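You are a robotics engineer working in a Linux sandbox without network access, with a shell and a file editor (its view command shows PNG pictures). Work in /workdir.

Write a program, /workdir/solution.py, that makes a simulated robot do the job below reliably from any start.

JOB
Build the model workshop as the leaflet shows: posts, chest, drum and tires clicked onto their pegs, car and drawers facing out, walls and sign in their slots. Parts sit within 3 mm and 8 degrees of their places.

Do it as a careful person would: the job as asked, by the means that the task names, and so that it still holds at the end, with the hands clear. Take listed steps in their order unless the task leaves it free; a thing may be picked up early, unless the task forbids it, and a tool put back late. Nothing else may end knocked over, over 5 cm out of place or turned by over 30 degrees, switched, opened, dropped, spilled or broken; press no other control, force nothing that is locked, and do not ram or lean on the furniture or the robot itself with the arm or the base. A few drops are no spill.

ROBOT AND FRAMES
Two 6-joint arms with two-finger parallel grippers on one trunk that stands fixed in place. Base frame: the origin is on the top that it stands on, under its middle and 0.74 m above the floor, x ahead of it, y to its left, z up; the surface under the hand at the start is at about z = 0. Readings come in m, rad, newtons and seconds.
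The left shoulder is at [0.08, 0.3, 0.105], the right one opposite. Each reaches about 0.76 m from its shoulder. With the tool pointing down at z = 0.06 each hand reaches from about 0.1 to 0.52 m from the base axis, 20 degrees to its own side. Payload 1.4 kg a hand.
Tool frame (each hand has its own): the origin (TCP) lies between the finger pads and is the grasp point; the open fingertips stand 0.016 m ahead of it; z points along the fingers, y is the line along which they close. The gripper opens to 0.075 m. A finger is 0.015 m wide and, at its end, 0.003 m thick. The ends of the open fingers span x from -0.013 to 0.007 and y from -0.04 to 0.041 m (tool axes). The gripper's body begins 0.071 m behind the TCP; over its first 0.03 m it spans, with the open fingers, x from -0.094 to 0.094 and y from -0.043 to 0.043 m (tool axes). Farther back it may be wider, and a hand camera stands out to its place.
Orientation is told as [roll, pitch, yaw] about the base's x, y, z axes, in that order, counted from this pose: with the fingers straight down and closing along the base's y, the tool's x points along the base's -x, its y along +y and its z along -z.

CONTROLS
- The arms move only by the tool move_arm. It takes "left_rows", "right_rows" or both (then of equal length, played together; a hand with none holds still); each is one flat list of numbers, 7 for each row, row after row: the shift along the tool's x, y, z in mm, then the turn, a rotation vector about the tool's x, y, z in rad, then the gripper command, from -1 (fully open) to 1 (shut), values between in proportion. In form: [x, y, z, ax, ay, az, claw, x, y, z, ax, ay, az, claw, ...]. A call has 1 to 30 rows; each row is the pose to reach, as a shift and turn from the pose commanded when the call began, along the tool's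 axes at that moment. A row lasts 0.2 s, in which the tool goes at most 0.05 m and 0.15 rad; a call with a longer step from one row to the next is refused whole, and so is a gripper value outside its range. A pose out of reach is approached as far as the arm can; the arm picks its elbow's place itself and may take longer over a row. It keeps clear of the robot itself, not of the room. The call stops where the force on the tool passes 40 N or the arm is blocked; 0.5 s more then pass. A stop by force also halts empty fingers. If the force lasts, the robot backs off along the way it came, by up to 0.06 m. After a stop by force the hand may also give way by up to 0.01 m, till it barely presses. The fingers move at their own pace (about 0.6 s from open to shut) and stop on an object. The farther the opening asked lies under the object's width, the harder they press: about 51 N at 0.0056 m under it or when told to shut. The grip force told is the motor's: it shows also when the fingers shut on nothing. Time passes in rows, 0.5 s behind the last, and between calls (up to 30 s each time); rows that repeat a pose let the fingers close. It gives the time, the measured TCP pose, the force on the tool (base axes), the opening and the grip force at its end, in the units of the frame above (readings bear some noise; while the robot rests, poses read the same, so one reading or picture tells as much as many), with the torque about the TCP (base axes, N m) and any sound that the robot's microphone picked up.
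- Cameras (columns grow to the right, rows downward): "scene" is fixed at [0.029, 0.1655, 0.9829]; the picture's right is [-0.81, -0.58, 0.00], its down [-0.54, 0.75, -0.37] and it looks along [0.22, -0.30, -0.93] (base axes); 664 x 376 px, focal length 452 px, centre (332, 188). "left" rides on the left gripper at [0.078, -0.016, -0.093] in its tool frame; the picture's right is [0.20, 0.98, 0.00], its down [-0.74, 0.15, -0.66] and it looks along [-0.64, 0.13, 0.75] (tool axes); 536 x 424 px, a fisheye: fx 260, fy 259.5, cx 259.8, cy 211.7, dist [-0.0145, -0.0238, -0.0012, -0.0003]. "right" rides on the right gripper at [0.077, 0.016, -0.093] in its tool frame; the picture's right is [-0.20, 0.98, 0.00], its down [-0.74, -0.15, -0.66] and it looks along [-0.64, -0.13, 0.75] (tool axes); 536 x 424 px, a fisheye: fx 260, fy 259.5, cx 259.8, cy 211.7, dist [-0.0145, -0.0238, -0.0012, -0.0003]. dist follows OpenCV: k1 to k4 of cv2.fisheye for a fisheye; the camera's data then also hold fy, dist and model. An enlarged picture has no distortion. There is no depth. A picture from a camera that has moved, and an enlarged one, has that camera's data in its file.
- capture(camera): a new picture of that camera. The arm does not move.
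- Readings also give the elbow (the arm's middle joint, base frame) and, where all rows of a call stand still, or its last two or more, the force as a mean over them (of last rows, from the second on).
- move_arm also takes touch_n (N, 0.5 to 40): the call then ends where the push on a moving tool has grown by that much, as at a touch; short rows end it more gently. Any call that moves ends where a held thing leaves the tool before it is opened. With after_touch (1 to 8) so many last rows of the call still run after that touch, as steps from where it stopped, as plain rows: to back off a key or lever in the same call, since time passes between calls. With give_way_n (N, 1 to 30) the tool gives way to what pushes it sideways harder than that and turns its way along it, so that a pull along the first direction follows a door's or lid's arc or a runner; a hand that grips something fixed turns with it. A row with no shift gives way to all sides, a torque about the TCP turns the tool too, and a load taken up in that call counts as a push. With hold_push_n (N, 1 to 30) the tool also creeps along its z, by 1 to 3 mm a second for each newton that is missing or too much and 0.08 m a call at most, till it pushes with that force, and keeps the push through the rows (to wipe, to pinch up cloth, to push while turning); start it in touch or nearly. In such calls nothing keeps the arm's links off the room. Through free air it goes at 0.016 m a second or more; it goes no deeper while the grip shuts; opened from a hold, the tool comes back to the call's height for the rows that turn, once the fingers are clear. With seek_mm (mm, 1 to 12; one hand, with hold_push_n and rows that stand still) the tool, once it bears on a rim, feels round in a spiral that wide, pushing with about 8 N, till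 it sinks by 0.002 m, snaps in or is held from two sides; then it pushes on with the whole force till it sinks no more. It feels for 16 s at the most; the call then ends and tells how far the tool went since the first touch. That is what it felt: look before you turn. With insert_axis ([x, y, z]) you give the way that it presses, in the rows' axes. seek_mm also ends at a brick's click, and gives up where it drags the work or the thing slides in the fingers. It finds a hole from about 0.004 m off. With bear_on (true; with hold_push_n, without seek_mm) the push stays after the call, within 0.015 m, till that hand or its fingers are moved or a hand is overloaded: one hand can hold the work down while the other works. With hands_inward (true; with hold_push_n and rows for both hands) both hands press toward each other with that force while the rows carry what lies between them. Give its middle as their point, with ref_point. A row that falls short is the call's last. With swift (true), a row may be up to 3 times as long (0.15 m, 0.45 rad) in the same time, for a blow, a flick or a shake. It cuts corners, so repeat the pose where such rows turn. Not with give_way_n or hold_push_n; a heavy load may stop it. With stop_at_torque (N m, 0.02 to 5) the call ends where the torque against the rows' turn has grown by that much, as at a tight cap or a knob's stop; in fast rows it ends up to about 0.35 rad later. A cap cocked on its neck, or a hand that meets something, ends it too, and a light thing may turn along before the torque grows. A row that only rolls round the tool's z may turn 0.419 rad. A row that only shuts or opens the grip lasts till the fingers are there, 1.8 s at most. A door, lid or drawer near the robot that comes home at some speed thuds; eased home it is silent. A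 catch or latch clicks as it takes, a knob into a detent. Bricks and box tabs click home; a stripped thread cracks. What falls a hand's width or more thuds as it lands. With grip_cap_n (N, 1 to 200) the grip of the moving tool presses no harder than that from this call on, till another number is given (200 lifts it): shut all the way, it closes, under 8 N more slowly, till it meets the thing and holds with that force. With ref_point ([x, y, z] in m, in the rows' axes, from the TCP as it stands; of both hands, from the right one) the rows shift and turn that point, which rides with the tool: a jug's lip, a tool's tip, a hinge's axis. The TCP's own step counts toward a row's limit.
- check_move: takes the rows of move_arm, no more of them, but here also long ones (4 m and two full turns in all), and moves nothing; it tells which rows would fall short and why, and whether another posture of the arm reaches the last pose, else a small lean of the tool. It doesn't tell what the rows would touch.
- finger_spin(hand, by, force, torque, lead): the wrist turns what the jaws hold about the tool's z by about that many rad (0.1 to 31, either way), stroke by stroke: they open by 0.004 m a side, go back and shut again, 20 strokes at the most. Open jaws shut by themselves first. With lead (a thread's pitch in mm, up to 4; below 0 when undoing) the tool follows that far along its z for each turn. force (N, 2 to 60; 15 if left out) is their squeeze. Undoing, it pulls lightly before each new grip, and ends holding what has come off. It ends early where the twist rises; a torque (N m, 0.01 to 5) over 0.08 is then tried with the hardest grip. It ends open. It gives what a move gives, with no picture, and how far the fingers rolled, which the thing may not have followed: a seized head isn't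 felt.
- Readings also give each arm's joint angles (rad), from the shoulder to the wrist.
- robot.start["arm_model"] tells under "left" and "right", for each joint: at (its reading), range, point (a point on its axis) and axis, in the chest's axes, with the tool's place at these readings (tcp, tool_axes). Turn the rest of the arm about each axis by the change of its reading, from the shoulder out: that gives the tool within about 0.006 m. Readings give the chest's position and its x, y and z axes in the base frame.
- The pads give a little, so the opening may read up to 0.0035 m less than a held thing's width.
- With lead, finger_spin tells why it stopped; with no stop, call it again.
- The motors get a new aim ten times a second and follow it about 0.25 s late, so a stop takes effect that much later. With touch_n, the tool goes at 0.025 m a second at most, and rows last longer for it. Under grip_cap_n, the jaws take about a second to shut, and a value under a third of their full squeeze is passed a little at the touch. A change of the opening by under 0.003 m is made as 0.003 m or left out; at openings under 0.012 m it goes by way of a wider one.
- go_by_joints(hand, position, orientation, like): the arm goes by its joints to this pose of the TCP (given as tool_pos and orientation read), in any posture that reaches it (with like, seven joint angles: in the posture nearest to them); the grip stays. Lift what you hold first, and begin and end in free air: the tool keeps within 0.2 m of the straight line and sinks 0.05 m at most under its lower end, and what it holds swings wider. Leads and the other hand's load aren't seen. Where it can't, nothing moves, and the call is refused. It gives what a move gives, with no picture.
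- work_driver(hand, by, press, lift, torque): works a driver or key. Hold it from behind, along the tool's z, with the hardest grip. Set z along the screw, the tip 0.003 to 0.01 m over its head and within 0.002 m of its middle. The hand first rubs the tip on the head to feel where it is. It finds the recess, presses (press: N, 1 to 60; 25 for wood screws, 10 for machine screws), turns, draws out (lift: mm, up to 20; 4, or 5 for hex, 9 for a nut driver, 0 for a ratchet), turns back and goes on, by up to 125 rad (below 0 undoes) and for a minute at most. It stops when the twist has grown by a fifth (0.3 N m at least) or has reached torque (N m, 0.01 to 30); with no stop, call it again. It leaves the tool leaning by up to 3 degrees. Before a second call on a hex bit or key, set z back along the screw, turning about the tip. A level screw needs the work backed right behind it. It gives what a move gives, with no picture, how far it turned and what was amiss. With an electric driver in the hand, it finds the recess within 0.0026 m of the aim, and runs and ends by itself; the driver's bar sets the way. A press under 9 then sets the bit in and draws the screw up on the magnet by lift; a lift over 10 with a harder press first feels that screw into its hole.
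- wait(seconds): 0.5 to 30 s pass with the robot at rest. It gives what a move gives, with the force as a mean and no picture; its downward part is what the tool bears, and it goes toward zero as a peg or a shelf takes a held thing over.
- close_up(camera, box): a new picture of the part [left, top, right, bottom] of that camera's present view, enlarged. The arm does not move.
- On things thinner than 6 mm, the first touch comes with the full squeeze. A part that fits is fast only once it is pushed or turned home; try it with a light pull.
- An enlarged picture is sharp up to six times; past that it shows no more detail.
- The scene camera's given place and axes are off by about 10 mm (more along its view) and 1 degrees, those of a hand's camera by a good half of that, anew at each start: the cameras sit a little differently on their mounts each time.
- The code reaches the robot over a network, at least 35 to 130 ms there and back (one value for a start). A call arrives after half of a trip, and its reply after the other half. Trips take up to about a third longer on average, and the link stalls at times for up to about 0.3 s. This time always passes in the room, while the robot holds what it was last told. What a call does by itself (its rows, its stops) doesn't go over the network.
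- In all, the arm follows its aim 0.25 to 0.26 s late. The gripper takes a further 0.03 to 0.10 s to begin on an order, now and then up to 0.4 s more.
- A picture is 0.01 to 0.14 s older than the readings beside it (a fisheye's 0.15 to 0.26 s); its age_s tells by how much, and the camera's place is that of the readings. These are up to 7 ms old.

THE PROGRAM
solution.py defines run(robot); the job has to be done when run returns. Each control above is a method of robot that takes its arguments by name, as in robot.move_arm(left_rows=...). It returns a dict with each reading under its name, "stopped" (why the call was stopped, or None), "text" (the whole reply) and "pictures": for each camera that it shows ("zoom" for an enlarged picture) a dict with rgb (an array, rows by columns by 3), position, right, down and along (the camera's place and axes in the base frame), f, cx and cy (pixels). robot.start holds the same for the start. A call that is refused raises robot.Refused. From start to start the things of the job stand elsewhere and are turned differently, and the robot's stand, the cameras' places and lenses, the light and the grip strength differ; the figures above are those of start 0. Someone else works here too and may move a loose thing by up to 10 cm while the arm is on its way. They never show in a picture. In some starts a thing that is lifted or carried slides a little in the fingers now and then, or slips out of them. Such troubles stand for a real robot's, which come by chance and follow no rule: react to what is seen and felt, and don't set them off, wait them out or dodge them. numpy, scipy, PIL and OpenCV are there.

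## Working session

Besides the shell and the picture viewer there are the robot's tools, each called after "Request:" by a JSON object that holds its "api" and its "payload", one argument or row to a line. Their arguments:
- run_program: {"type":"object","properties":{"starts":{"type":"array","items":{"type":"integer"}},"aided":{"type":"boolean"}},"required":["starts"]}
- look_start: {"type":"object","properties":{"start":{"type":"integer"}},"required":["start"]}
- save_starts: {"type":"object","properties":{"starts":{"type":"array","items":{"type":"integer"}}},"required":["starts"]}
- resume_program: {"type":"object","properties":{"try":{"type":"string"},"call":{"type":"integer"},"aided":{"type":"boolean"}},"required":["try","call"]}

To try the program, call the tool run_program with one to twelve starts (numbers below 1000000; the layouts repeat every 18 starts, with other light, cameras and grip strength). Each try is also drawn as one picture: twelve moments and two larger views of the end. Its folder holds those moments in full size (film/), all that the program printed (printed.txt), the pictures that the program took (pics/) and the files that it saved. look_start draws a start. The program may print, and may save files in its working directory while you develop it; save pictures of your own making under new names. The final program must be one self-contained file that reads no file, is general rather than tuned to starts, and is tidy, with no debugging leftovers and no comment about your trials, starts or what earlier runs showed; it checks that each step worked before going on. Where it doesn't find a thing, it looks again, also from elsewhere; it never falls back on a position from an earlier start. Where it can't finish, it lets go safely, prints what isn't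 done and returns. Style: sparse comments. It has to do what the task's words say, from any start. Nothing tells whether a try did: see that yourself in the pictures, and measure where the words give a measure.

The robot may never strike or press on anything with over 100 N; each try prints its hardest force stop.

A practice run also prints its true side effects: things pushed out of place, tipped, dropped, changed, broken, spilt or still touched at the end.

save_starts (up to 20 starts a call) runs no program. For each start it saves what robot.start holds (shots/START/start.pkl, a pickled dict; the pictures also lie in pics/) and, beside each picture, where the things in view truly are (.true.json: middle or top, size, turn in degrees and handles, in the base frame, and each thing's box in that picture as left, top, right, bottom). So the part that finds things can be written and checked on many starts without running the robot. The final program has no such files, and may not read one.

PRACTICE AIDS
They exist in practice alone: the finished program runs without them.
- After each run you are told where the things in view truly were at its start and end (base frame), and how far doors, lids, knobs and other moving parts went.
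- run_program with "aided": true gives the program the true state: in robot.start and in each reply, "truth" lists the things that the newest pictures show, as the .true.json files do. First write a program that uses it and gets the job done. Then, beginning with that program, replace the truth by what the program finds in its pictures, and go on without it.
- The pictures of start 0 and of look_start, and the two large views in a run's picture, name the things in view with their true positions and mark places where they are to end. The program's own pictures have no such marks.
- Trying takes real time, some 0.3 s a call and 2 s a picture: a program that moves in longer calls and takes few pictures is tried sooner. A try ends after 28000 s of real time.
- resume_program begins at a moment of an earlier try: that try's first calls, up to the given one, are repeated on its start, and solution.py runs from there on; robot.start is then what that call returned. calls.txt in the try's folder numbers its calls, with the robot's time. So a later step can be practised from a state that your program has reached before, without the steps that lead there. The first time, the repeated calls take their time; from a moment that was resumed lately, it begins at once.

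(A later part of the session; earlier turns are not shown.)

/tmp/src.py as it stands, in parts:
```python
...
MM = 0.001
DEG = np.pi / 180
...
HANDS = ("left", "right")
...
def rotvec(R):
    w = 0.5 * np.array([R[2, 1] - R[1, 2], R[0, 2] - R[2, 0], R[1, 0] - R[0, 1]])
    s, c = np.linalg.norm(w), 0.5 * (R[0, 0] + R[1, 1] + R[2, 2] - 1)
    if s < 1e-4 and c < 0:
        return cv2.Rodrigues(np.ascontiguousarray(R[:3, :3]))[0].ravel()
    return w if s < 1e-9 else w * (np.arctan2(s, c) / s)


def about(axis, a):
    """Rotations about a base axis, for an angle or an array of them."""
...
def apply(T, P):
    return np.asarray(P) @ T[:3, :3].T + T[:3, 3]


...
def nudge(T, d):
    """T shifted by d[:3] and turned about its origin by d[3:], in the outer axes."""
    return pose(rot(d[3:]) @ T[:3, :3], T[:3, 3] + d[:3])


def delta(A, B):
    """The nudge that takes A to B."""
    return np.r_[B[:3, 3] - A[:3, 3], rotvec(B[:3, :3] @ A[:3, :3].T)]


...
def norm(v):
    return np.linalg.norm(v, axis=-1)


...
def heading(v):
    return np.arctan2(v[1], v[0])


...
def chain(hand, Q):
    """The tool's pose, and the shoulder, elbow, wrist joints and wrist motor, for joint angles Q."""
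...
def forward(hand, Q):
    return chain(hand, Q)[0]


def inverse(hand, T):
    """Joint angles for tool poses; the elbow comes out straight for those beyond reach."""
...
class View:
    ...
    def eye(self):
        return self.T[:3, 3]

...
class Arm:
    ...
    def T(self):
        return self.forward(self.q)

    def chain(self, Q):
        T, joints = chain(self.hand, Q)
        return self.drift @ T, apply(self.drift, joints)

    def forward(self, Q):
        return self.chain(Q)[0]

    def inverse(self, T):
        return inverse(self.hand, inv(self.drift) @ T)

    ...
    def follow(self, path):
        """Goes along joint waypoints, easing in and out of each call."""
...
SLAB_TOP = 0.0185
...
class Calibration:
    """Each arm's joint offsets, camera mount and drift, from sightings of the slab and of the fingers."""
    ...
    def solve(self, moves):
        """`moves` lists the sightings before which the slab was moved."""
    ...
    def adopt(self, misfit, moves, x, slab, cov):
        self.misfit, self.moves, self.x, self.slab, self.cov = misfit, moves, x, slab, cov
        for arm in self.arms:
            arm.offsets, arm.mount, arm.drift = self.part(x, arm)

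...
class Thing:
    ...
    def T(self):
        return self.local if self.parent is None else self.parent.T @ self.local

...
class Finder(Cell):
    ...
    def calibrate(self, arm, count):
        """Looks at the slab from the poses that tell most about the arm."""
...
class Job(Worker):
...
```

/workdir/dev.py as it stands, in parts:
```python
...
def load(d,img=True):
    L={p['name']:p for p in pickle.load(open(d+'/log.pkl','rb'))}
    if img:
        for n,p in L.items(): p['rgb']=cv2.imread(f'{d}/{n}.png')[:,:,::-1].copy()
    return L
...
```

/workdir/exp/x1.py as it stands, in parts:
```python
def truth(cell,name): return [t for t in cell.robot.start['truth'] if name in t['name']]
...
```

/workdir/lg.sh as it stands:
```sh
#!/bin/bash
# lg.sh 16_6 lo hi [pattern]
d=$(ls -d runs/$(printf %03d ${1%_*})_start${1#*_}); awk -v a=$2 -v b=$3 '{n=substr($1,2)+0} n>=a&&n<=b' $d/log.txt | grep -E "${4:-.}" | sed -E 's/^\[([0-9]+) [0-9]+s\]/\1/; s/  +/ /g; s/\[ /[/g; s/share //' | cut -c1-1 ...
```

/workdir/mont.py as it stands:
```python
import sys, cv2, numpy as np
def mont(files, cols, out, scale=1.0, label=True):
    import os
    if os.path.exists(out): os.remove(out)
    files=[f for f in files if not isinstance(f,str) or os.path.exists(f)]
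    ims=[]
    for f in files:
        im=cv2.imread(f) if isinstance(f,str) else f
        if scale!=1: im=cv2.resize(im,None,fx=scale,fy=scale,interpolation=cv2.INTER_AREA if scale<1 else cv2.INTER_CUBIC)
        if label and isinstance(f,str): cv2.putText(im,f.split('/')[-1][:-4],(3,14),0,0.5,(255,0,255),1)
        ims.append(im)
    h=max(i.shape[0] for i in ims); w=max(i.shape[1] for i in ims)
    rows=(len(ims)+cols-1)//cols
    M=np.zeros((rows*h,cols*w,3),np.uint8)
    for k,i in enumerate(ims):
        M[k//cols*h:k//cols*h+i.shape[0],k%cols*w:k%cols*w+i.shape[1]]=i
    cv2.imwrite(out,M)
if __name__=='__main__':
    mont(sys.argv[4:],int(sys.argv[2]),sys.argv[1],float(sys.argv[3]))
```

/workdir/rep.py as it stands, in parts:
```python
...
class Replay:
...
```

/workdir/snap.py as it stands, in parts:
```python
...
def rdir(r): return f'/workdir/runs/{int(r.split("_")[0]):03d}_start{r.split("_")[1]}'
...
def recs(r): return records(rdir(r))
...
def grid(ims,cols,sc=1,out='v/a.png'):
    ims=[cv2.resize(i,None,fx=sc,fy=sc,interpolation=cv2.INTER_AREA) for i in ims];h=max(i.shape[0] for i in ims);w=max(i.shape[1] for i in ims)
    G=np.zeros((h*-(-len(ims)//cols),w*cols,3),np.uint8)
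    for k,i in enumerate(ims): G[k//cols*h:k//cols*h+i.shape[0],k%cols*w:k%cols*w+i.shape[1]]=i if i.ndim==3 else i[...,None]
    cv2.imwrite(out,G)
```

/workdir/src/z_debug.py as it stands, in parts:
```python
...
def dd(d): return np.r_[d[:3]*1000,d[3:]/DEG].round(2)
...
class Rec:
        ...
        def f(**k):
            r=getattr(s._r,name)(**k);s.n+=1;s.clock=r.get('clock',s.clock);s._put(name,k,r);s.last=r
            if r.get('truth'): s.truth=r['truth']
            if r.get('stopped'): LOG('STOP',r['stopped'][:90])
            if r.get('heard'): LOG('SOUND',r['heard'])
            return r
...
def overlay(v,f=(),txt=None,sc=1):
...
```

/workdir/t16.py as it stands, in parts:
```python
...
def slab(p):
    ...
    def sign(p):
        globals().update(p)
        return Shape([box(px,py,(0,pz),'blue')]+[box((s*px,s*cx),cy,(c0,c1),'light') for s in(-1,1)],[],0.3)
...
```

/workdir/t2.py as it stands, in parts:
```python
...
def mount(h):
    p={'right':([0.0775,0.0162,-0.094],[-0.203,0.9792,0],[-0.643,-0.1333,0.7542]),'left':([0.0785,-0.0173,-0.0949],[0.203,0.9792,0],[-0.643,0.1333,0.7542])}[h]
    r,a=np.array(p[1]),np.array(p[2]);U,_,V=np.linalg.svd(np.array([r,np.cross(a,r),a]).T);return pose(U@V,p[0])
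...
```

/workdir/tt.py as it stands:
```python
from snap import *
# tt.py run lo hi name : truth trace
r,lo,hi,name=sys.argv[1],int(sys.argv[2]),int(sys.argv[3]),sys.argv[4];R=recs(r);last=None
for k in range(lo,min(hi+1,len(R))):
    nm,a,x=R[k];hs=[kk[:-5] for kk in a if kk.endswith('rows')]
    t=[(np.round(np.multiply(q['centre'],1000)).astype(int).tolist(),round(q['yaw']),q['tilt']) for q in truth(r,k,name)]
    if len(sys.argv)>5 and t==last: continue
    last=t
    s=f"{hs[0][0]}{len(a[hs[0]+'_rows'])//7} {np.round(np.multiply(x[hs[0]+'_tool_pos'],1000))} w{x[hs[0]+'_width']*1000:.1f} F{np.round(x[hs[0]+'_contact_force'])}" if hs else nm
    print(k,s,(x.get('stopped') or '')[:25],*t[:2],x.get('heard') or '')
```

```bash
cd /workdir && grep -h "misfit\|fingers" runs/019*/log.txt | grep -v "TROUBLE" | cut -c1-100 | sed -E 's/^\[[0-9]+ [0-9]+s\]//; s/  +/ /g' | paste - - - | cut -c1-200; ./py tt.py 19_20 0 300 slab c;  ./lg.sh 19_20 92 116
```

```text
 misfit 63 []	 fingers share 0.81 n 138 [-0.19 -0.5 -1.6 -0.05 0.02 -0.2 ]	 fingers share 0.89 n 149 [-1.08 0.33 -0.44 -0.22 -0.03 -0.15]
 misfit 44 []	 fingers share 0.72 n 121 [-0.29 -0.18 -0.22 0.03 -0.21 -0.26]	 fingers share 0.77 n 133 [-0.85 0.41 -1.18 -0.21 -0.24 0.23]
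 misfit 91 [5, 3]	 fingers share 0.86 n 146 [-1.49 0.18 1.78 0.15 0.05 0.15]	 fingers share 0.92 n 140 [-0.46 -0.34 -1.82 0.19 -0.14 -0.54]
 misfit 51 []	 fingers share 0.79 n 125 [-0.41 0.47 -0.5 -0.31 0.15 0.26]	 fingers share 0.89 n 149 [-0.72 -0.29 -1.78 -0.01 0.03 -0.16]
 misfit 54 []	 fingers share 0.79 n 139 [-1.02 -0.44 -0.34 0.21 -0.1 0.27]	 fingers share 0.92 n 161 [-1.44 -0.04 -1.02 -0.22 -0.23 -0.01]
 misfit 50 []	 fingers share 0.82 n 141 [-0.5 0.07 -0.48 0.02 -0.12 0.04]	 fingers share 0.79 n 130 [-0.48 0.1 -2.16 0.05 0.18 -0.06]
 misfit 52 []	 fingers share 0.80 n 136 [-0.38 0.04 -1.81 0.23 0. 0.14]	 fingers share 0.96 n 159 [-0.25 0.54 -1.63 0.1 -0.06 -0.13]
 misfit 43 []	 fingers share 0.82 n 129 [-0.7 -0.29 -1.78 0.07 0.03 0.02]	 fingers share 0.90 n 160 [-0.45 -0.34 -1.05 0.04 -0.06 -0.43]
 misfit 45 []	 fingers share 0.83 n 141 [-0.48 -0.23 -1.07 0.1 -0.13 0.08]	 fingers share 0.66 n 112 [-0.53 0.46 -1.34 -0.29 -0.15 0.46]
 fingers share 0.79 n 134 [-0.46 0.43 -1.63 -0.22 -0.08 0.37]	 misfit 38 []	 fingers share 0.96 n 152 [-0.35 0.08 -2.19 0.03 -0.17 0.03]
 fingers share 0.94 n 164 [-0.65 -0.18 -1.88 -0.05 0.03 -0.06]	 misfit 86 [5]	 fingers share 0.63 n 107 [-0.53 0.36 0.09 0.18 -0.33 -0.02]
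 fingers share 0.80 n 136 [-0.62 0.33 0.04 0.07 -0.3 -0.18]	 fingers share 0.71 n 121 [-0.57 0.66 -1.2 -0.09 -0. 0.34]	 misfit 56 []
 fingers share 0.92 n 159 [-0.25 0.41 -0.08 -0.05 -0.14 0.34]	 fingers share 0.94 n 159 [-0.71 -0.19 -2.67 -0.08 -0.03 -0.35]	
0 start  ([232, 50, 13], 157, 0) 
87 l15 [231.  62.  67.] w75.0 F[-2.  2. -0.]  ([301, 3, 13], 156, 0) 
92 fingers 0.92 n 140 [-0.46 -0.34 -1.82 0.19 -0.14 -0.54]
92 ==== post left spot 3.9 (0, 39) (0, 37) tilt 42
96 look post 0.56 n 158 [8.21 -4.64 5.49 -6.28 -1.48 -1.05]
96 TROUBLE the post has shifted
96 ==== post left spot 4.1 (0, 39) (0, 37) tilt 42
98 look post 0.49 n 137 [2.72 -0.57 1.47 0.73 -2.16 1.16]
105 shut 16.2 [1.62 -0.43 0.39 -0. 0.45 -0.19]
109 gauge post 0.30 n 59 [0.39 -0.3 -2.25 0.17 3.14 -0.06] 2
110 gauge post 0.37 n 76 [0.55 -0.37 -2.28 0.11 17.98 -0.15] 5
113 opened [-1.3 0.47 -1.18 0. -0.14 -0.09] [0.9 -0.3 -1.2]
115 look post 0.00 n 0 [0. 0. 0. 0. 0. 0.]
115 TROUBLE the post did not stay as it was put
```

```bash
cd /workdir && cat > t56.py <<'E'
from snap import *
for d in sorted(glob.glob('runs/01[689]_*')):
    r=f"{int(d[5:8])}_{d.split('start')[1]}";R=recs(r);last={};pos={}
    for k,(nm,a,x) in enumerate(R):
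        for h in HANDS:
            if h+'_tool_pos' in x: pos[h]=np.array(x[h+'_tool_pos'])
        for t in x.get('truth') or []:
            n=t['name']
            if 'post' in n or 'notched' in n or not any(w in n for w in ('slab','deck','coupe','chest','stack','drum','long','sign')): continue
            c=np.array(t['centre'])
            if n in last and last[n] is not None and norm(c-last[n][0])>0.012:
                if abs(c[2]-last[n][0][2])<0.003: print(r,k,n,round(norm(c-last[n][0])*1000),'dist before',round(last[n][1]*1000),'after',round(min(norm(p-last[n][0]) for p in pos.values())*1000),'dyaw',t['yaw']-last[n][2])
                last[n]=None if 'slab' not in n else (c,0,t['yaw'])
            elif last.get(n,0) is not None: last[n]=(c,min(norm(p-c) for p in pos.values()),t['yaw'])
E
./py t56.py; ./lg.sh 19_20 245 262; ./py tt.py 19_20 250 259 post; sed -n 70,124p src/f_calib.py
```

```text
18_11 169 show coupe 78 dist before 144 after 86 dyaw 25.0
18_12 86 workshop floor slab 39 dist before 166 after 50 dyaw 0.0
18_26 608 workshop floor slab 154 dist before 153 after 218 dyaw -2.0
18_9 95 lift deck 58 dist before 194 after 109 dyaw 11.0
19_20 87 workshop floor slab 83 dist before 393 after 56 dyaw -1.0
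19_24 84 show coupe 70 dist before 161 after 80 dyaw -2.0
19_29 109 workshop floor slab 86 dist before 118 after 54 dyaw 1.0
19_47 72 show coupe 60 dist before 148 after 93 dyaw -8.0
245 slab 0.39 n 204 [-3.26 -10.61 1.96 -0.23 0.04 -1.56]
245 TROUBLE the slab is not where it was
248 slab 0.26 n 120 [-7.68 -11.99 1.63 -0.33 0.04 -0.89]
248 ==== post left spot 2.0 (1, 30) (1, 30) tilt 0
251 gauge post 0.92 n 190 [0.14 0.17 0.2 0.01 -0.04 0.08] 1
257 STOP stopped in row 2 (left hand): the force on the tool passed its limit at 44 N (the readings
257 opened [7.33 -9.9 -3.26 -1.89 -2.02 0.06] [-0.2 2.2 4.6]
259 look post 0.41 n 110 [1.99 -0.53 2.69 0.44 -0.56 0.82]
259 TROUBLE the post did not stay as it was put
262 first post 0.85 n 145 [-68, -66, 76, 77]
262 identified post 77 [0.153 -0.124 0.023] [-0.012 0.002 1. ] [0.867 0.498 -0.012]
262 ==== post right seat 0.0 (0, 30) (0, 30) tilt 2
250 l22 [ 162. -105.   72.] w12.6 F[-2.  3.  0.]  ([149, -123, 65], -57, 1) ([195, 145, 9], -45, 90) 
251 close_up  ([149, -123, 65], -57, 1) ([195, 145, 9], -45, 90) 
252 l9 [ 168. -104.   28.] w12.6 F[ 0. -0.  9.]  ([155, -120, 22], -56, 1) ([195, 145, 9], -45, 90) 
253 l2 [ 166. -104.   27.] w12.3 F[ 2.  1. 16.]  ([155, -120, 22], -56, 1) ([195, 145, 9], -45, 90) 
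254 l2 [ 166. -104.   26.] w12.6 F[ 1.  2. 20.]  ([155, -120, 22], -56, 0) ([195, 145, 9], -45, 90) 
255 l2 [ 166. -104.   25.] w12.6 F[-0.  4. 26.]  ([155, -120, 22], -56, 0) ([195, 145, 9], -45, 90) 
256 l2 [ 166. -103.   23.] w12.6 F[ 2.  5. 26.]  ([155, -120, 22], -56, 0) ([195, 145, 9], -45, 90) 
257 l4 [ 173. -113.   19.] w43.5 F[-0.  2.  5.] stopped in row 2 (left ha ([157, -123, 22], -57, 0) ([195, 145, 9], -45, 90) 
258 l8 [ 165. -102.   65.] w43.5 F[-1.  2. -1.]  ([157, -123, 22], -57, 0) ([195, 145, 9], -45, 90) 
259 close_up  ([157, -123, 22], -57, 0) ([195, 145, 9], -45, 90) 

    def part(self, x, arm):
        x = x[18 * HANDS.index(arm.hand):]
        return x[:6], nudge(arm.given_mount, x[6:12]), nudge(np.eye(4), x[12:18])

    def solve(self, moves):
        """`moves` lists the sightings before which the slab was moved."""
        epochs = np.searchsorted(sorted(moves), np.arange(len(self.sights)), "right")

        def tool(x, arm, q):
            offsets, _, drift = self.part(x, arm)
            return drift @ forward(arm.hand, q + offsets)

        def seen(x, k):
            arm, q, X, _ = self.sights[k]
            return tool(x, arm, q) @ self.part(x, arm)[1] @ X

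        firsts = [seen(self.x, k) for k in [0] + sorted(moves)]
        firsts = [pose(about(2, heading(T[:, 0])), (*T[:2, 3], SLAB_TOP)) for T in firsts]

        def misses(x):
            slabs = x[36:].reshape(-1, 6)
            out = [x[:36] / self.PRIOR, (slabs[:, 2:5] / [0.7 * MM, 0.25 * DEG, 0.25 * DEG]).ravel()]
            for arm in self.arms:
                off = (tool(x, arm, arm.home) - forward(arm.hand, arm.home))[:3, 3]
                out.append(off / [2.5 * MM, 2.5 * MM, 1.5 * MM])
            for k, e in enumerate(epochs):
                out.append(self.sights[k][3] @ delta(nudge(firsts[e], slabs[e]), seen(x, k)))
            for arm, mount in self.fingers:
                off = delta(np.eye(4), mount @ inv(self.part(x, arm)[1]))
                out.append(off / np.repeat([0.25 * MM, 0.4 * DEG], 3))
            return np.concatenate(out)

        s = least_squares(misses, np.r_[self.x, np.zeros(6 * len(firsts))], x_scale=0.01, ftol=1e-3, max_nfev=12)
        last = np.r_[:36, len(s.x) - 6:len(s.x)]
        return 2 * s.cost, moves, s.x[:36], nudge(firsts[-1], s.x[-6:]), inv(s.jac.T @ s.jac)[np.ix_(last, last)]

    def adopt(self, misfit, moves, x, slab, cov):
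        self.misfit, self.moves, self.x, self.slab, self.cov = misfit, moves, x, slab, cov
        for arm in self.arms:
            arm.offsets, arm.mount, arm.drift = self.part(x, arm)

    def doubt(self, arm, Q):
        """The covariance of the slab's pose as it would be seen from these joint angles."""
        T = arm.forward(Q)
        R, lever = T[:, :3, :3], self.slab[:3, 3] - (T @ arm.mount)[:, :3, 3]
        J = np.zeros((len(Q), 6, 42))
        k = 18 * HANDS.index(arm.hand)
        J[:, :, k:k + 6] = twists(arm, Q, self.slab[:3, 3])
        J[:, :3, k + 6:k + 9] = J[:, 3:, k + 9:k + 12] = R
        J[:, :3, k + 9:k + 12] = np.cross(R, lever[..., None], axis=1)
        J[:, :, k + 12:k + 18] = np.eye(6)
        J[:, :3, k + 15:k + 18] = np.cross(np.eye(3), self.slab[:3, 3]).T
        J[:, :, 36:] = -np.eye(6)
        return J @ self.cov @ np.swapaxes(J, 1, 2) + spread(0.6, 0.17)
```

```bash
cd /workdir && cat rep.py replay.py | cut -c1-220
```

```text
from dev import *
def records(d):
    return pickle.load(open(d+'/rec.pkl','rb'))
import json
import functools
@functools.cache
def picmap(d):
    calls=[int(l.split()[0]) for l in open(d+'/calls.txt') if l.split()[-1] in('capture','close_up')]
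    files=sorted((f for f in glob.glob(d+'/pics/*.png') if '/000_' not in f),key=lambda f:int(f.split('/')[-1].split('_')[0]))
    if len(calls)!=len(files): print('pics',len(calls),len(files))
    return dict(zip(calls,files))
def picfile(d,n):
    f=picmap(d)[n];p=json.load(open(f[:-3]+'json'));p['rgb']=cv2.imread(f)[:,:,::-1].copy();return p
def withpics(d,n,r):
    r=dict(r);r['pictures']={k:dict(p,rgb=cv2.imread(picmap(d)[n] if n else f'{d}/pics/000_{k}.png')[:,:,::-1].copy()) for k,p in r['pictures'].items()};return r
class End(BaseException): pass
class Replay:
    class Refused(Exception): pass
    replay=1
    def __init__(s,d,stop=None): s.d=d;s.R=records(d);s.n=0;s.start=withpics(d,0,s.R[0][2]);s.stop=stop or len(s.R)-1
    def __getattr__(s,name):
        def f(**k):
            if s.n>=s.stop: raise End()
            s.n+=1;nm,k0,r=s.R[s.n]
            if nm!=name: print('DIVERGED at',s.n,nm,name);raise End()
            return withpics(s.d,s.n,r)
        return f
def saved(d):
    V={}
    for name,x in pickle.load(open(d+'/views.pkl','rb')).items():
        p=picfile(d,x['n']);v=View(p,x['T']);v.__dict__.update(q=x['q'],width=x['width'],hand=x['hand'],mount=x['mount'])
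        v.arm=type('A',(),dict(mount=x['mount'],hand=x['hand']))
        V[name]=v
    return V
def calviews(st):
    V=saved(f'runs/010_start{st}');C,slab=pickle.load(open('cal4.pkl','rb'))[st]
    for v in V.values():
        off,mount,dr=C[v.hand];v.T=dr@forward(v.hand,v.q+off)@mount;v.arm.mount=mount
    t=json.load(open(glob.glob(f'shots/{st}/pics/*scene*.true.json')[0]))['things']
    return V,slab,t
def bgr(v): return (np.clip(v.rgb,0,1)[:,:,::-1]*255).astype(np.uint8).copy()
def sheet(ims,cols,out='v/a.png',size=None):
    if size: ims=[cv2.resize(i,(size,int(size*i.shape[0]/i.shape[1])),interpolation=cv2.INTER_AREA) for i in ims]
    h=max(i.shape[0] for i in ims);w=max(i.shape[1] for i in ims);S=np.zeros((h*((len(ims)-1)//cols+1),w*cols,3),np.uint8)
    for k,i in enumerate(ims): S[k//cols*h:k//cols*h+i.shape[0],k%cols*w:k%cols*w+i.shape[1]]=i
    cv2.imwrite(out,S)
def ortho(v,F,xr,yr,res,grid=10):
    x,y=np.meshgrid(np.arange(*xr,res),np.arange(yr[1],yr[0],-res))
    uv=v.project(apply(F,np.stack([x,y,0*x],-1)*MM)).astype(np.float32)-0.5
    im=cv2.remap(bgr(v),uv,None,cv2.INTER_CUBIC)
    if grid:
      for g in range(-300,300,grid):
        if xr[0]<=g<xr[1]: k=int(round((g-xr[0])/res));im[::5,k]=(0,255,255);cv2.putText(im,str(g),(k+1,10),0,0.35,(255,255,0))
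        if yr[0]<g<=yr[1]: k=int(round((yr[1]-g)/res));im[k,::5]=(0,255,255);cv2.putText(im,str(g),(0,k-1),0,0.35,(255,255,0))
    return im
import sys,os,pickle,glob
import rep
a,b=sys.argv[1].split('_');d=f'/workdir/runs/{a.zfill(3)}_start{b}'
src=open(sys.argv[2] if len(sys.argv)>2 else '/workdir/solution.py').read()
G={'__name__':'sol'};exec(compile(src,'solution.py','exec'),G)
try: G['run'](rep.Replay(d))
except rep.End: print('end of record')
pickle.dump(G['CASES'],open(d+'/cases.pkl','wb')) if not os.path.exists(d+'/cases.pkl') else 0
```

```bash
cd /workdir && cat > t57.py <<'E'
# replay of the calibration sightings
from snap import *
import sys
def sightings(r):
    d=rdir(r);rb=Replay(d);job=Job(rb);out=[]
    add=job.calibration.add_slab
    def spy(v,f):
        add(v,f);c=job.calibration;out.append((rb.n,v,f));print(rb.n,v.arm.hand,round(f.share,2),round(f.count),np.round(f.T[:3,3]*1000),np.round(rotvec(f.T@about(2,-heading(f.T[:,0]))[:3,:3] if 0 else about(2,-heading(f.T[:,0]))@f.T[:3,:3])/DEG,1),round(heading(f.T[:,0])/DEG),round(c.misfit),c.moves)
    job.calibration.add_slab=spy
    try:
        for arm in job.arms: arm.follow([arm.q, arm.q - [0, 0.25, 0, 0, 0, 0]])
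        for arm in job.arms: job.calibrate(arm,7)
    except End: pass
    return job,out
if __name__=='__main__':
  ims=[]
  for r in sys.argv[1:]:
    job,out=sightings(r);ims+=[overlay(v,f,str(n)) for n,v,f in out[:7]][2:6]
  grid(ims,4,0.8)
E
./py t57.py 19_20 19_44 | cut -c1-120
```

```text
5 left 0.97 517 [224.  59.  17.] [-0.7 -5.2 -0. ] 159 3 []
8 left 0.98 1034 [238.  51.  27.] [ 1.4  1.3 -0. ] 158 5 []
11 left 0.95 1052 [228.  54.  17.] [ 0.3 -0.6  0. ] 156 15 []
13 left 0.88 713 [231.  54.  19.] [ 0.5 -0.1  0. ] 156 27 []
15 left 0.97 993 [230.  56.  17.] [ 0.2  0.  -0. ] 156 45 []
17 left 0.98 1079 [221.  55.  16.] [-0.6  0.1  0. ] 156 80 [5]
19 left 1.0 910 [229.  52.  20.] [ 0.3 -0.2  0. ] 157 80 [5, 3]
22 right 0.92 1014 [216.  64.  31.] [-2.6 -2.6 -0.1] 150 59 [5, 3]
26 right 0.72 298 [233.  34.   8.] [-0.1 -0.9 -0. ] 154 74 [5, 3]
28 right 0.88 887 [232.  49.  17.] [ 0.1 -0.4  0. ] 157 80 [5, 3]
30 right 0.93 1053 [230.  51.  19.] [-0.3 -0.1 -0. ] 157 81 [5, 3]
32 right 0.95 764 [230.  51.  19.] [-0.3  0.1  0. ] 157 83 [5, 3]
34 right 0.92 1032 [230.  50.  17.] [-0.2 -0.4 -0. ] 157 86 [5, 3]
37 right 0.87 988 [228.  51.  18.] [-0.1 -0.1 -0. ] 157 91 [5, 3]
10 left 0.87 444 [276.  23.  10.] [ 5.9  5.6 -0.3] -4 7 []
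13 left 0.75 847 [296.  -8.  23.] [-0.4 -4.1 -0. ] -1 13 []
15 left 0.96 1230 [292.  -1.  21.] [ 0.2  0.1 -0. ] 1 21 []
17 left 0.98 1215 [286.  -1.  15.] [ 0.4  0.2 -0. ] 1 30 []
19 left 0.92 977 [288.  -5.  18.] [ 0.2  0.3 -0. ] 2 34 []
21 left 0.93 1241 [283.  -6.  19.] [ 0.3 -0.1  0. ] 1 65 [5]
23 left 0.94 825 [288.  -5.  18.] [-0.3  0.3  0. ] 1 73 [5]
26 right 0.97 966 [292.   3.  29.] [ 1.9 -0.1  0. ] 0 74 [5]
29 right 0.99 805 [280.  -7.  20.] [ 0.1  0.5 -0. ] 2 75 [5]
31 right 0.97 925 [285.  -5.  17.] [-0.1 -0.2 -0. ] 1 78 [5]
33 right 0.96 1014 [284.  -3.  20.] [ 0.3 -0.1  0. ] 1 81 [5]
35 right 0.99 1425 [284.  -4.  18.] [ 0.2  0.1 -0. ] 1 82 [5]
37 right 0.97 1057 [285.  -5.  18.] [-0.1  0.1  0. ] 1 83 [5]
40 right 0.98 1036 [284.  -4.  19.] [ 0.2  0.1 -0. ] 2 86 [5]
```

View /workdir/v/a.png

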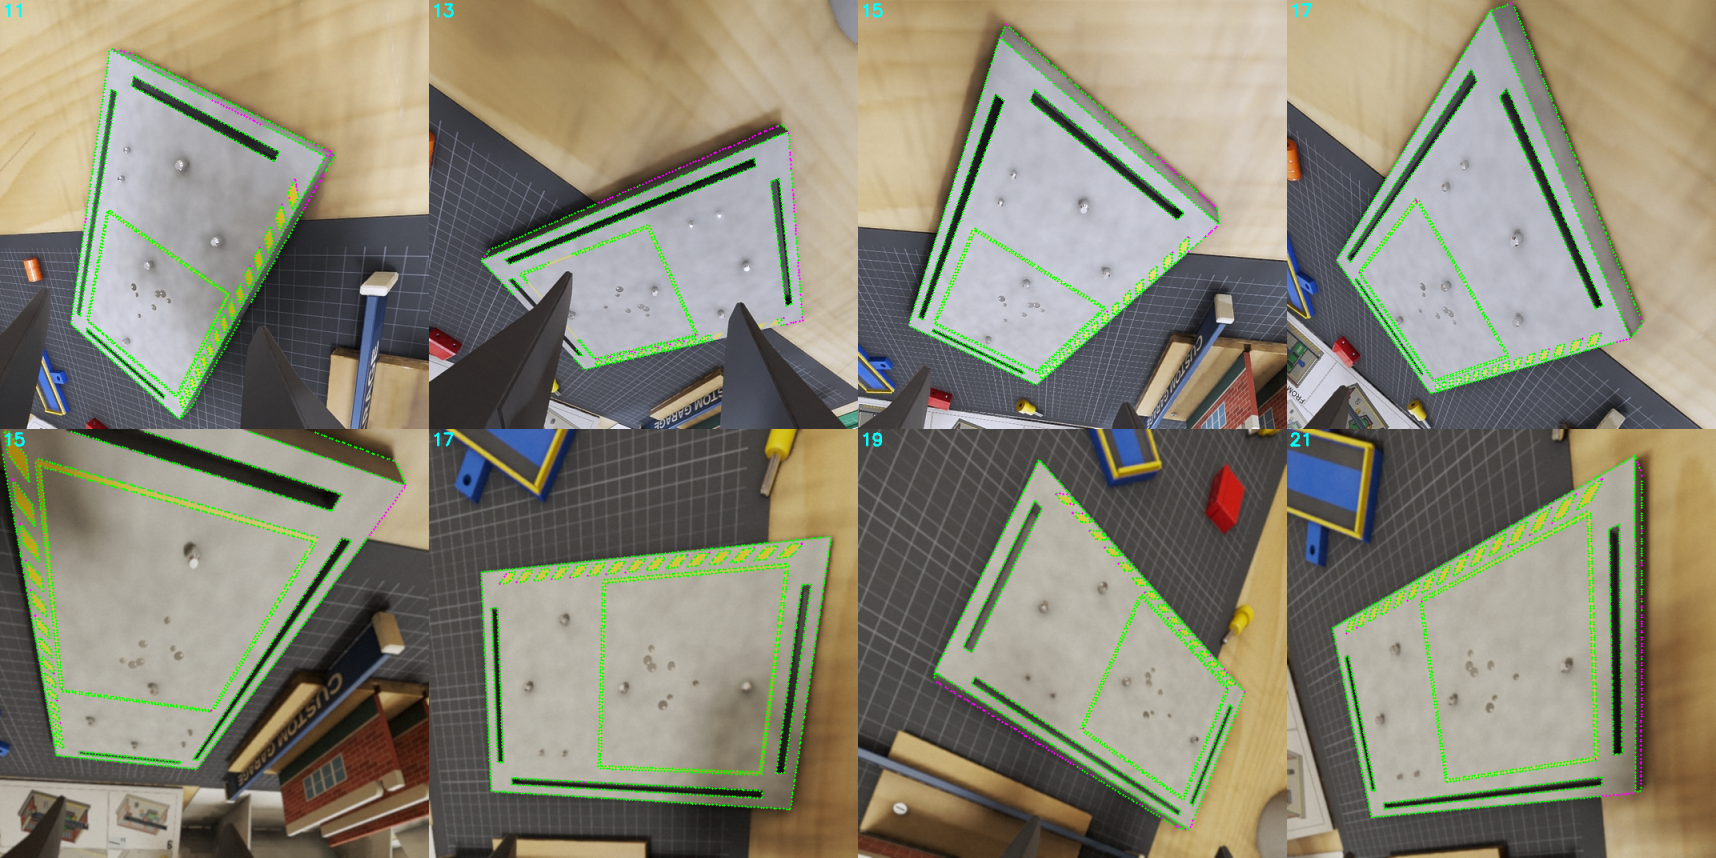

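```bash
cd /workdir && cat > t58.py <<'E'
from t57 import *
import io,contextlib
def cal(r):
    with contextlib.redirect_stdout(io.StringIO()): job,out=sightings(r)
    return job,out
if __name__=='__main__':
  D={}
  for r in sys.argv[1:]:
    job,out=cal(r);c=job.calibration
    for _ in range(3): c.adopt(*c.solve([]))
    res=np.array([dd(delta(c.slab,a.forward(q+a.offsets)@a.mount@X)) for a,q,X,w in c.sights]);chi=[round(norm(w@delta(c.slab,a.forward(q+a.offsets)@a.mount@X))**2) for a,q,X,w in c.sights]
    t=truth(r,0,'slab')[0]
    print(r,round(c.misfit),'prior',round(norm(c.x/c.PRIOR)**2),chi,'slab err',np.round((c.slab[:2,3]-t['centre'][:2])*1000,1),'rms',res.std(0).round(1))
    print('   ',(c.x/c.PRIOR)[:18].round(1));print('   ',(c.x/c.PRIOR)[18:].round(1))
E
./py t58.py 19_20 19_44 19_18 19_47 | cut -c1-200
```

```text
19_20 358 prior 36 [5, 10, 37, 38, 63, 133, 7, 1, 5, 4, 0, 2, 1, 3] slab err [-3.2  0.8] rms [2.  1.2 0.5 0.2 0.3 0.2]
    [-0.3 -0.9  2.8 -1.9 -0.7 -0.7 -0.9  0.1 -0.1  0.4 -0.2  0.  -0.6  0.   0.3  0.9 -0.1  0. ]
    [ 0.5  0.7  0.   0.5  0.2 -2.8 -1.7 -1.6  1.8 -0.6 -0.2 -0.2  0.3  0.1 -0.1 -1.2 -0.9  0. ]
19_44 96 prior 19 [2, 15, 5, 16, 3, 18, 7, 1, 2, 1, 1, 0, 1, 2] slab err [-1.7  0.5] rms [0.9 0.4 0.6 0.2 0.2 0.1]
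    [ 0.4 -0.3  1.1 -1.8  1.3  2.3  0.6 -0.1  0.7 -0.1  1.6 -0.4 -0.7 -0.1  0.2  0.1 -0.2 -0. ]
    [ 0.4  0.5 -0.1  0.3 -0.1 -0.3 -0.6  1.  -0.1 -0.3  0.5 -0.3  0.2 -0.1 -0.1 -0.7 -0.7  0. ]
19_18 63 prior 12 [5, 2, 7, 3, 3, 5, 1, 2, 7, 2, 2, 2, 1, 7] slab err [ 1.  -0.5] rms [0.8 0.5 0.6 0.1 0.2 0.1]
    [-0.1 -0.   0.8  0.   0.3  0.  -0.1  0.6  0.1  0.1  0.3 -0.1  0.1 -0.  -0.   0.9 -0.2  0. ]
    [-0.5  0.9  0.3  0.2 -0.8  0.4  0.1  1.1  1.5  0.5  1.  -0.2  0.2 -0.2 -0.1 -0.5 -1.5 -0. ]
19_47 56 prior 19 [2, 5, 2, 0, 1, 0, 1, 3, 3, 2, 2, 8, 4, 1] slab err [ 0.6 -1.1] rms [0.8 0.6 0.2 0.1 0.1 0.1]
    [ 0.4  0.3  0.3 -0.1  0.8 -0.6 -0.9  0.5 -1.6  2.  -0.2  0.1  0.  -0.1 -0.   0.4 -0.8 -0. ]
    [ 0.1  0.3 -0.7  1.3  0.4  0.5  0.7  0.1  1.1 -0.9 -1.2  0.1  0.5 -0.  -0.3 -1.  -0.9  0. ]
```

```bash
cd /workdir && cat > t59.py <<'E'
from t58 import *
D={}
for d in sorted(glob.glob('runs/01[89]_*'))[int(sys.argv[1])::2]:
    r=f"{int(d[5:8])}_{d.split('start')[1]}"
    try: job,out=cal(r)
    except Exception as e: print(r,e);continue
    R=recs(r);S=[]
    for (n,v,f),(a,q,X,w) in zip(out,job.calibration.sights):
        qs=[np.array(x[a.hand+'_joint angles']) for _,_,x in R[:n] if a.hand+'_joint angles' in x]
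        S.append(dict(hand=a.hand,q=q,X=X,w=w,cov=f.cov,prev=qs[-2],jq=qs[-1],n=n))
    D[r]=dict(S=S,mount={a.hand:a.given_mount for a in job.arms},home={a.hand:a.home for a in job.arms},x=job.calibration.x,slab=job.calibration.slab,true=truth(r,0,'slab')[0])
pickle.dump(D,open(f'/tmp/cal{sys.argv[1]}.pkl','wb'))
E
(./py t59.py 0 & ./py t59.py 1; wait) 2>&1 | tail -3; cat > t60.py <<'E'
from dev import *
D={**pickle.load(open('/tmp/cal0.pkl','rb')),**pickle.load(open('/tmp/cal1.pkl','rb'))};pickle.dump(D,open('cal5.pkl','wb'))
for r in ('19_20','19_44'):
    for s in D[r]['S'][:7]: print(s['n'],s['q'].round(2),(s['q']-s['jq']).round(3),np.sign(s['jq']-s['prev']))
E
./py t60.py
```

```text
Traceback (most recent call last):
  File "/workdir/t60.py", line 4, in <module>
    for s in D[r]['S'][:7]: print(s['n'],s['q'].round(2),(s['q']-s['jq']).round(3),np.sign(s['jq']-s['prev']))
                                                          ~~~~~~^~~~~~~~
ValueError: operands could not be broadcast together with shapes (6,) (7,) 
```

```bash
cd /workdir && cat > t60.py <<'E'
from dev import *
D=pickle.load(open('cal5.pkl','rb'));six=lambda q:np.delete(q,2)
def torque(q):
    "gravity torques (rough)"
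    def U(q):
        T,J=chain('right',q);return 9.81*(1.5*(J[0,2]+J[1,2])/2+1.0*(J[1,2]+J[2,2])/2+0.45*J[2,2]+0.4*J[3,2]+0.75*apply(T,[-0.04,0,-0.11])[2]+0.15*apply(T,[0.06,0.015,-0.11])[2])
    return np.array([(U(q+1e-5*e)-U(q))/1e-5 for e in np.eye(6)])
for r in D:
    for s in D[r]['S']: s['tau']=torque(s['q']);s['dir']=np.sign(six(s['jq']-s['prev']))
P0=Calibration.PRIOR[:18]
def solve(r,feat=None,sig=None,xs=0):
    d=D[r];m=0 if feat is None else 6;N=18+m+xs;pr=np.r_[P0,[] if feat is None else sig,[0.005]*xs]
    def tool(x,h,q,s=None):
        x=x[N*HANDS.index(h):];return nudge(np.eye(4),x[12:18])@forward(h,q+x[:6]+(feat(s)*x[18:24] if feat and s else 0)),nudge(d['mount'][h],x[6:12]),x[18+m:N]
    def res(x,raw=False):
        sl=nudge(d['slab'],x[-6:]);out=[x[:-6]/np.tile(pr,2),np.r_[sl[2,3]-SLAB_TOP,sl[2,:2]]/[0.7*MM,0.25*DEG,0.25*DEG]];R=[]
        for h in HANDS: out.append((tool(x,h,d['home'][h])[0]-forward(h,d['home'][h]))[:3,3]/[2.5*MM,2.5*MM,1.5*MM])
        for s in d['S']:
            T,M,e=tool(x,s['hand'],s['q'],s);X=s['X'].copy()
            if xs: X[2,3]*=1+e[0]
            R.append(delta(sl,T@M@X));out.append(s['w']@R[-1])
        return np.array(R) if raw else np.concatenate(out)
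    x0=np.zeros(2*N+6);x0[:18]=d['x'][:18];x0[N:N+18]=d['x'][18:]
    o=least_squares(res,x0,x_scale=0.01,ftol=1e-3,max_nfev=10);return 2*o.cost,o.x,res(o.x,True)
if __name__=='__main__':
  for r in ('19_20','19_44'):
    c,x,R=solve(r);print(r,round(c))
    for s,e in zip(D[r]['S'][:7],R): print(s['q'].round(2),s['tau'].round(1)[1:],s['dir'].astype(int),dd(e).round(1))
    for name,f,sg in (('dir',lambda s:s['dir'],[0.5*DEG]*6),('signtau',lambda s:np.tanh(s['tau']/0.05),[0.5*DEG]*6),('tau',lambda s:s['tau'],np.array([1,.3,.3,1,1,5])*DEG),('gain',lambda s:s['q']-[0,0.4,1.3,0,1.57,0],[0.02]*6)):
        c,x,R=solve(r,f,sg);print('  ',name,round(c),(x[18:24]/DEG).round(2),(x[42:48]/DEG).round(2))
    c,x,R=solve(r,xs=1);print('   scale',round(c),x[18],x[37])
E
./py t60.py | cut -c1-170
```

```text
19_20 358
[0.48 0.08 1.7  1.23 1.21 1.67] [-6.5 -5.8 -0.2 -0.3  0. ] [ 1 -1  1 -1 -1  1] [-0.5 -1.6  1.2 -0.2  0.  -0.1]
[ 1.55 -0.84  2.49  1.04  2.18 -1.47] [ 0.7 -6.  -0.5  0.4 -0.1] [ 1 -1  1 -1  1 -1] [-0.1 -1.3  1.  -0.4 -0.  -0.2]
[ 0.16 -0.12  1.96  1.48  0.9  -0.15] [-4.  -5.1  0.4 -0.3  0.1] [-1  1 -1  1 -1  1] [-2.5  0.5 -0.8  0.5  0.8 -0. ]
[1.08 0.14 1.63 1.41 1.7  1.68] [-6.8 -5.5  0.  -0.1 -0. ] [ 1  1 -1 -1  1  1] [ 2.4  2.4  0.7 -0.2 -0.2  0. ]
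[ 1.29 -0.24  1.73  1.47  1.96  1.2 ] [-3.3 -5.5 -0.2  0.   0. ] [ 1 -1  1  1  1 -1] [ 4.4 -1.   0.5 -0.4 -0.1 -0. ]
[ 1.38 -0.99  2.34  1.23  2.03  1.54] [ 1.8 -5.8 -0.8  0.   0.1] [ 1 -1  1 -1  1  1] [-4.6 -2.5  0.1  0.2 -0.2 -0.1]
[ 0.26 -0.03  1.92  1.42  1.01  1.93] [-5.2 -5.4  0.1 -0.4 -0.1] [-1  1 -1  1 -1  1] [-1.5  0.2  0.1  0.3  0.3  0.2]
   dir 328 [ 0.13 -0.04  0.06 -0.05 -0.31 -0.23] [-0.13 -0.09 -0.08 -0.05 -0.03 -0.  ]
   signtau 309 [-0.    0.47 -0.02 -0.18  0.26 -0.11] [ 0.    0.01  0.2  -0.08 -0.06  0.02]
   tau 343 [-0.    0.05 -0.04 -0.39 -0.1  -1.25] [ 0.    0.02  0.04 -0.14 -0.08  0.08]
   gain 349 [ 0.14 -0.21  0.37  0.02  0.31 -0.01] [-0.02 -0.21 -0.08 -0.18 -0.11  0.  ]
   scale 357 -0.0006431014937436371 0.002639477465843114
19_44 96
[ 1.34  0.28  1.41  1.47  1.95 -1.85] [-8.  -5.5 -0.   0.4  0. ] [ 1  1 -1  1  1 -1] [-0.3 -0.8  0.  -0.4 -0.4 -0.2]
[0.28 0.02 1.69 1.38 0.87 0.21] [-5.6 -5.4  0.1 -0.4  0.1] [-1 -1  1 -1 -1  1] [-0.9  0.2  1.5  0.2  0.   0.1]
[1.17 0.35 1.31 1.45 2.08 1.05] [-8.6 -5.5  0.   0.1 -0. ] [ 1  1 -1  1  1  1] [ 1.7 -0.4  0.6 -0.3 -0.2  0. ]
[ 0.54 -0.46  2.05  1.16  1.3   1.87] [-2.  -6.  -0.6 -0.3  0. ] [-1 -1  1 -1 -1  1] [ 1.1  0.2 -1.2  0.1  0.1 -0.1]
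[0.04 0.08 1.87 1.46 0.78 1.89] [-6.  -5.3  0.2 -0.5 -0.1] [-1  1 -1  1 -1  1] [-1.1  0.1 -0.5  0.   0.4  0. ]
[ 0.93 -0.74  2.28  1.03  1.69  1.9 ] [-0.1 -6.2 -0.8 -0.1  0.1] [ 1 -1  1 -1  1  1] [-2.2 -0.9  0.3  0.  -0.  -0.2]
[0.52 0.24 1.6  1.27 1.02 0.7 ] [-7.6 -5.5  0.1 -0.4  0.1] [-1  1 -1  1 -1 -1] [ 0.6  0.2 -0.4 -0.2  0.2  0. ]
   dir 84 [-0.1  -0.13 -0.06  0.05 -0.01 -0.04] [-0.08  0.01 -0.06 -0.04 -0.06 -0.04]
   signtau 89 [-0.    0.26 -0.13 -0.15 -0.19  0.08] [ 0.    0.01  0.15 -0.04 -0.08 -0.08]
   tau 93 [-0.    0.01  0.02 -0.1  -0.26  0.55] [-0.   -0.01  0.05 -0.08 -0.08 -0.97]
   gain 88 [-0.11 -0.33 -0.63 -0.57 -0.31  0.02] [-0.14  0.04 -0.05 -0.1  -0.09 -0.06]
   scale 94 0.006813957827652812 0.0001614191881772962
```

```bash
cd /workdir && cat > t61.py <<'E'
from t60 import *
for r in sys.argv[1:]:
    d=D[r];S=d['S'];out=[]
    for k in range(7):
        d['S']=S[:k]+S[k+1:];c,x,R=solve(r);out.append((c,k,x))
    d['S']=S;print(r,[round(o[0]) for o in out]);c,k,x=min(out,key=lambda o:o[0]);s=S[k]
    T=inv(nudge(np.eye(4),x[12:18]))@nudge(d['slab'],x[-6:])@inv(s['X'])@inv(nudge(d['mount']['left'],x[6:12]))
    print(k,'dq',((inverse('left',T)-s['q']-x[:6])/DEG).round(2),(x[:18]/P0).round(1))
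    def f(s): return np.array([np.sin(s['q'][5]),np.cos(s['q'][5])]*3)
E
./py t61.py 19_20 19_44; grep -h '"dist"\|"f"' -A0 runs/019_start20/pics/*17_zoom.json | head -3 | cut -c1-400; ./py -c "
from snap import *
for n in (12,13,14,15,16,17):
    x=recs('19_20')[n];print(n,x[0],x[1].get('box'),{k:v for p in x[2]['pictures'].values() for k,v in p.items() if k in('age_s','f')},x[2].get('left_contact_force'),x[2].get('left_torque'),x[2]['text'][:100].replace('\n',' '))"
```

```text
19_20 [351, 323, 270, 301, 274, 96, 349]
5 dq [-9.39 -0.94  0.3  -2.63 -6.39 -7.54] [-0.6 -0.6  0.8 -1.5 -0.7 -1.  -0.5  0.2 -0.7  0.2 -0.5  0.1 -0.5 -0.  -0.   1.1 -0.2  0.1]
19_44 [93, 71, 83, 73, 92, 58, 86]
5 dq [-1.85  0.19  0.22 -0.69 -1.28 -1.24] [ 0.3  0.2 -0.4 -1.6  1.3  2.1  0.6  0.   0.6  0.1  1.6 -0.4 -0.7 -0.1  0.1  0.1 -0.2 -0. ]
{"position": [0.119, -0.0464, 0.2155], "right": [-0.7165, 0.6976, 0.0003], "down": [0.4607, 0.4728, 0.7511], "along": [0.5239, 0.5383, -0.6601], "f": 366.3, "cx": 278.4, "cy": 417.2, "age_s": 0.235}
--
{"position": [0.2091, -0.0396, 0.1427], "right": [-0.98, 0.1929, 0.0494], "down": [0.1686, 0.6722, 0.721], "along": [0.1058, 0.7149, -0.6912], "f": 1488.7, "cx": 205.6, "cy": 416.9, "age_s": 0.228}
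12 move_arm None {} [-1.5, 1.6, -2.0] [-0.02, 0.04, -0.01] clock: 33.2 left_tool_pos: [0.1826, 0.0205, 0.1323] left_orientation: [0.028, -0.133, 0.592] left_co
13 close_up [127, 19, 385, 278] {'f': 366.3, 'age_s': 0.235} None None 1.41 times; it has an f, cx and cy of its own
14 move_arm None {} [1.2, 0.7, 0.3] [-0.04, 0.04, -0.05] clock: 36.7 left_tool_pos: [0.146, 0.0908, 0.1986] left_orientation: [-0.04, -0.427, -0.051] left_co
15 close_up [178, 0, 382, 204] {'f': 426.8, 'age_s': 0.215} None None 1.64 times; it has an f, cx and cy of its own
16 move_arm None {} [0.3, -1.2, 1.8] [0.02, 0.06, -0.02] clock: 39.4 left_tool_pos: [0.1236, 0.156, 0.1568] left_orientation: [-0.607, -0.401, 0.428] left_co
17 close_up [187, 0, 375, 187] {'f': 460.0, 'age_s': 0.234} None None 1.77 times; it has an f, cx and cy of its own
```

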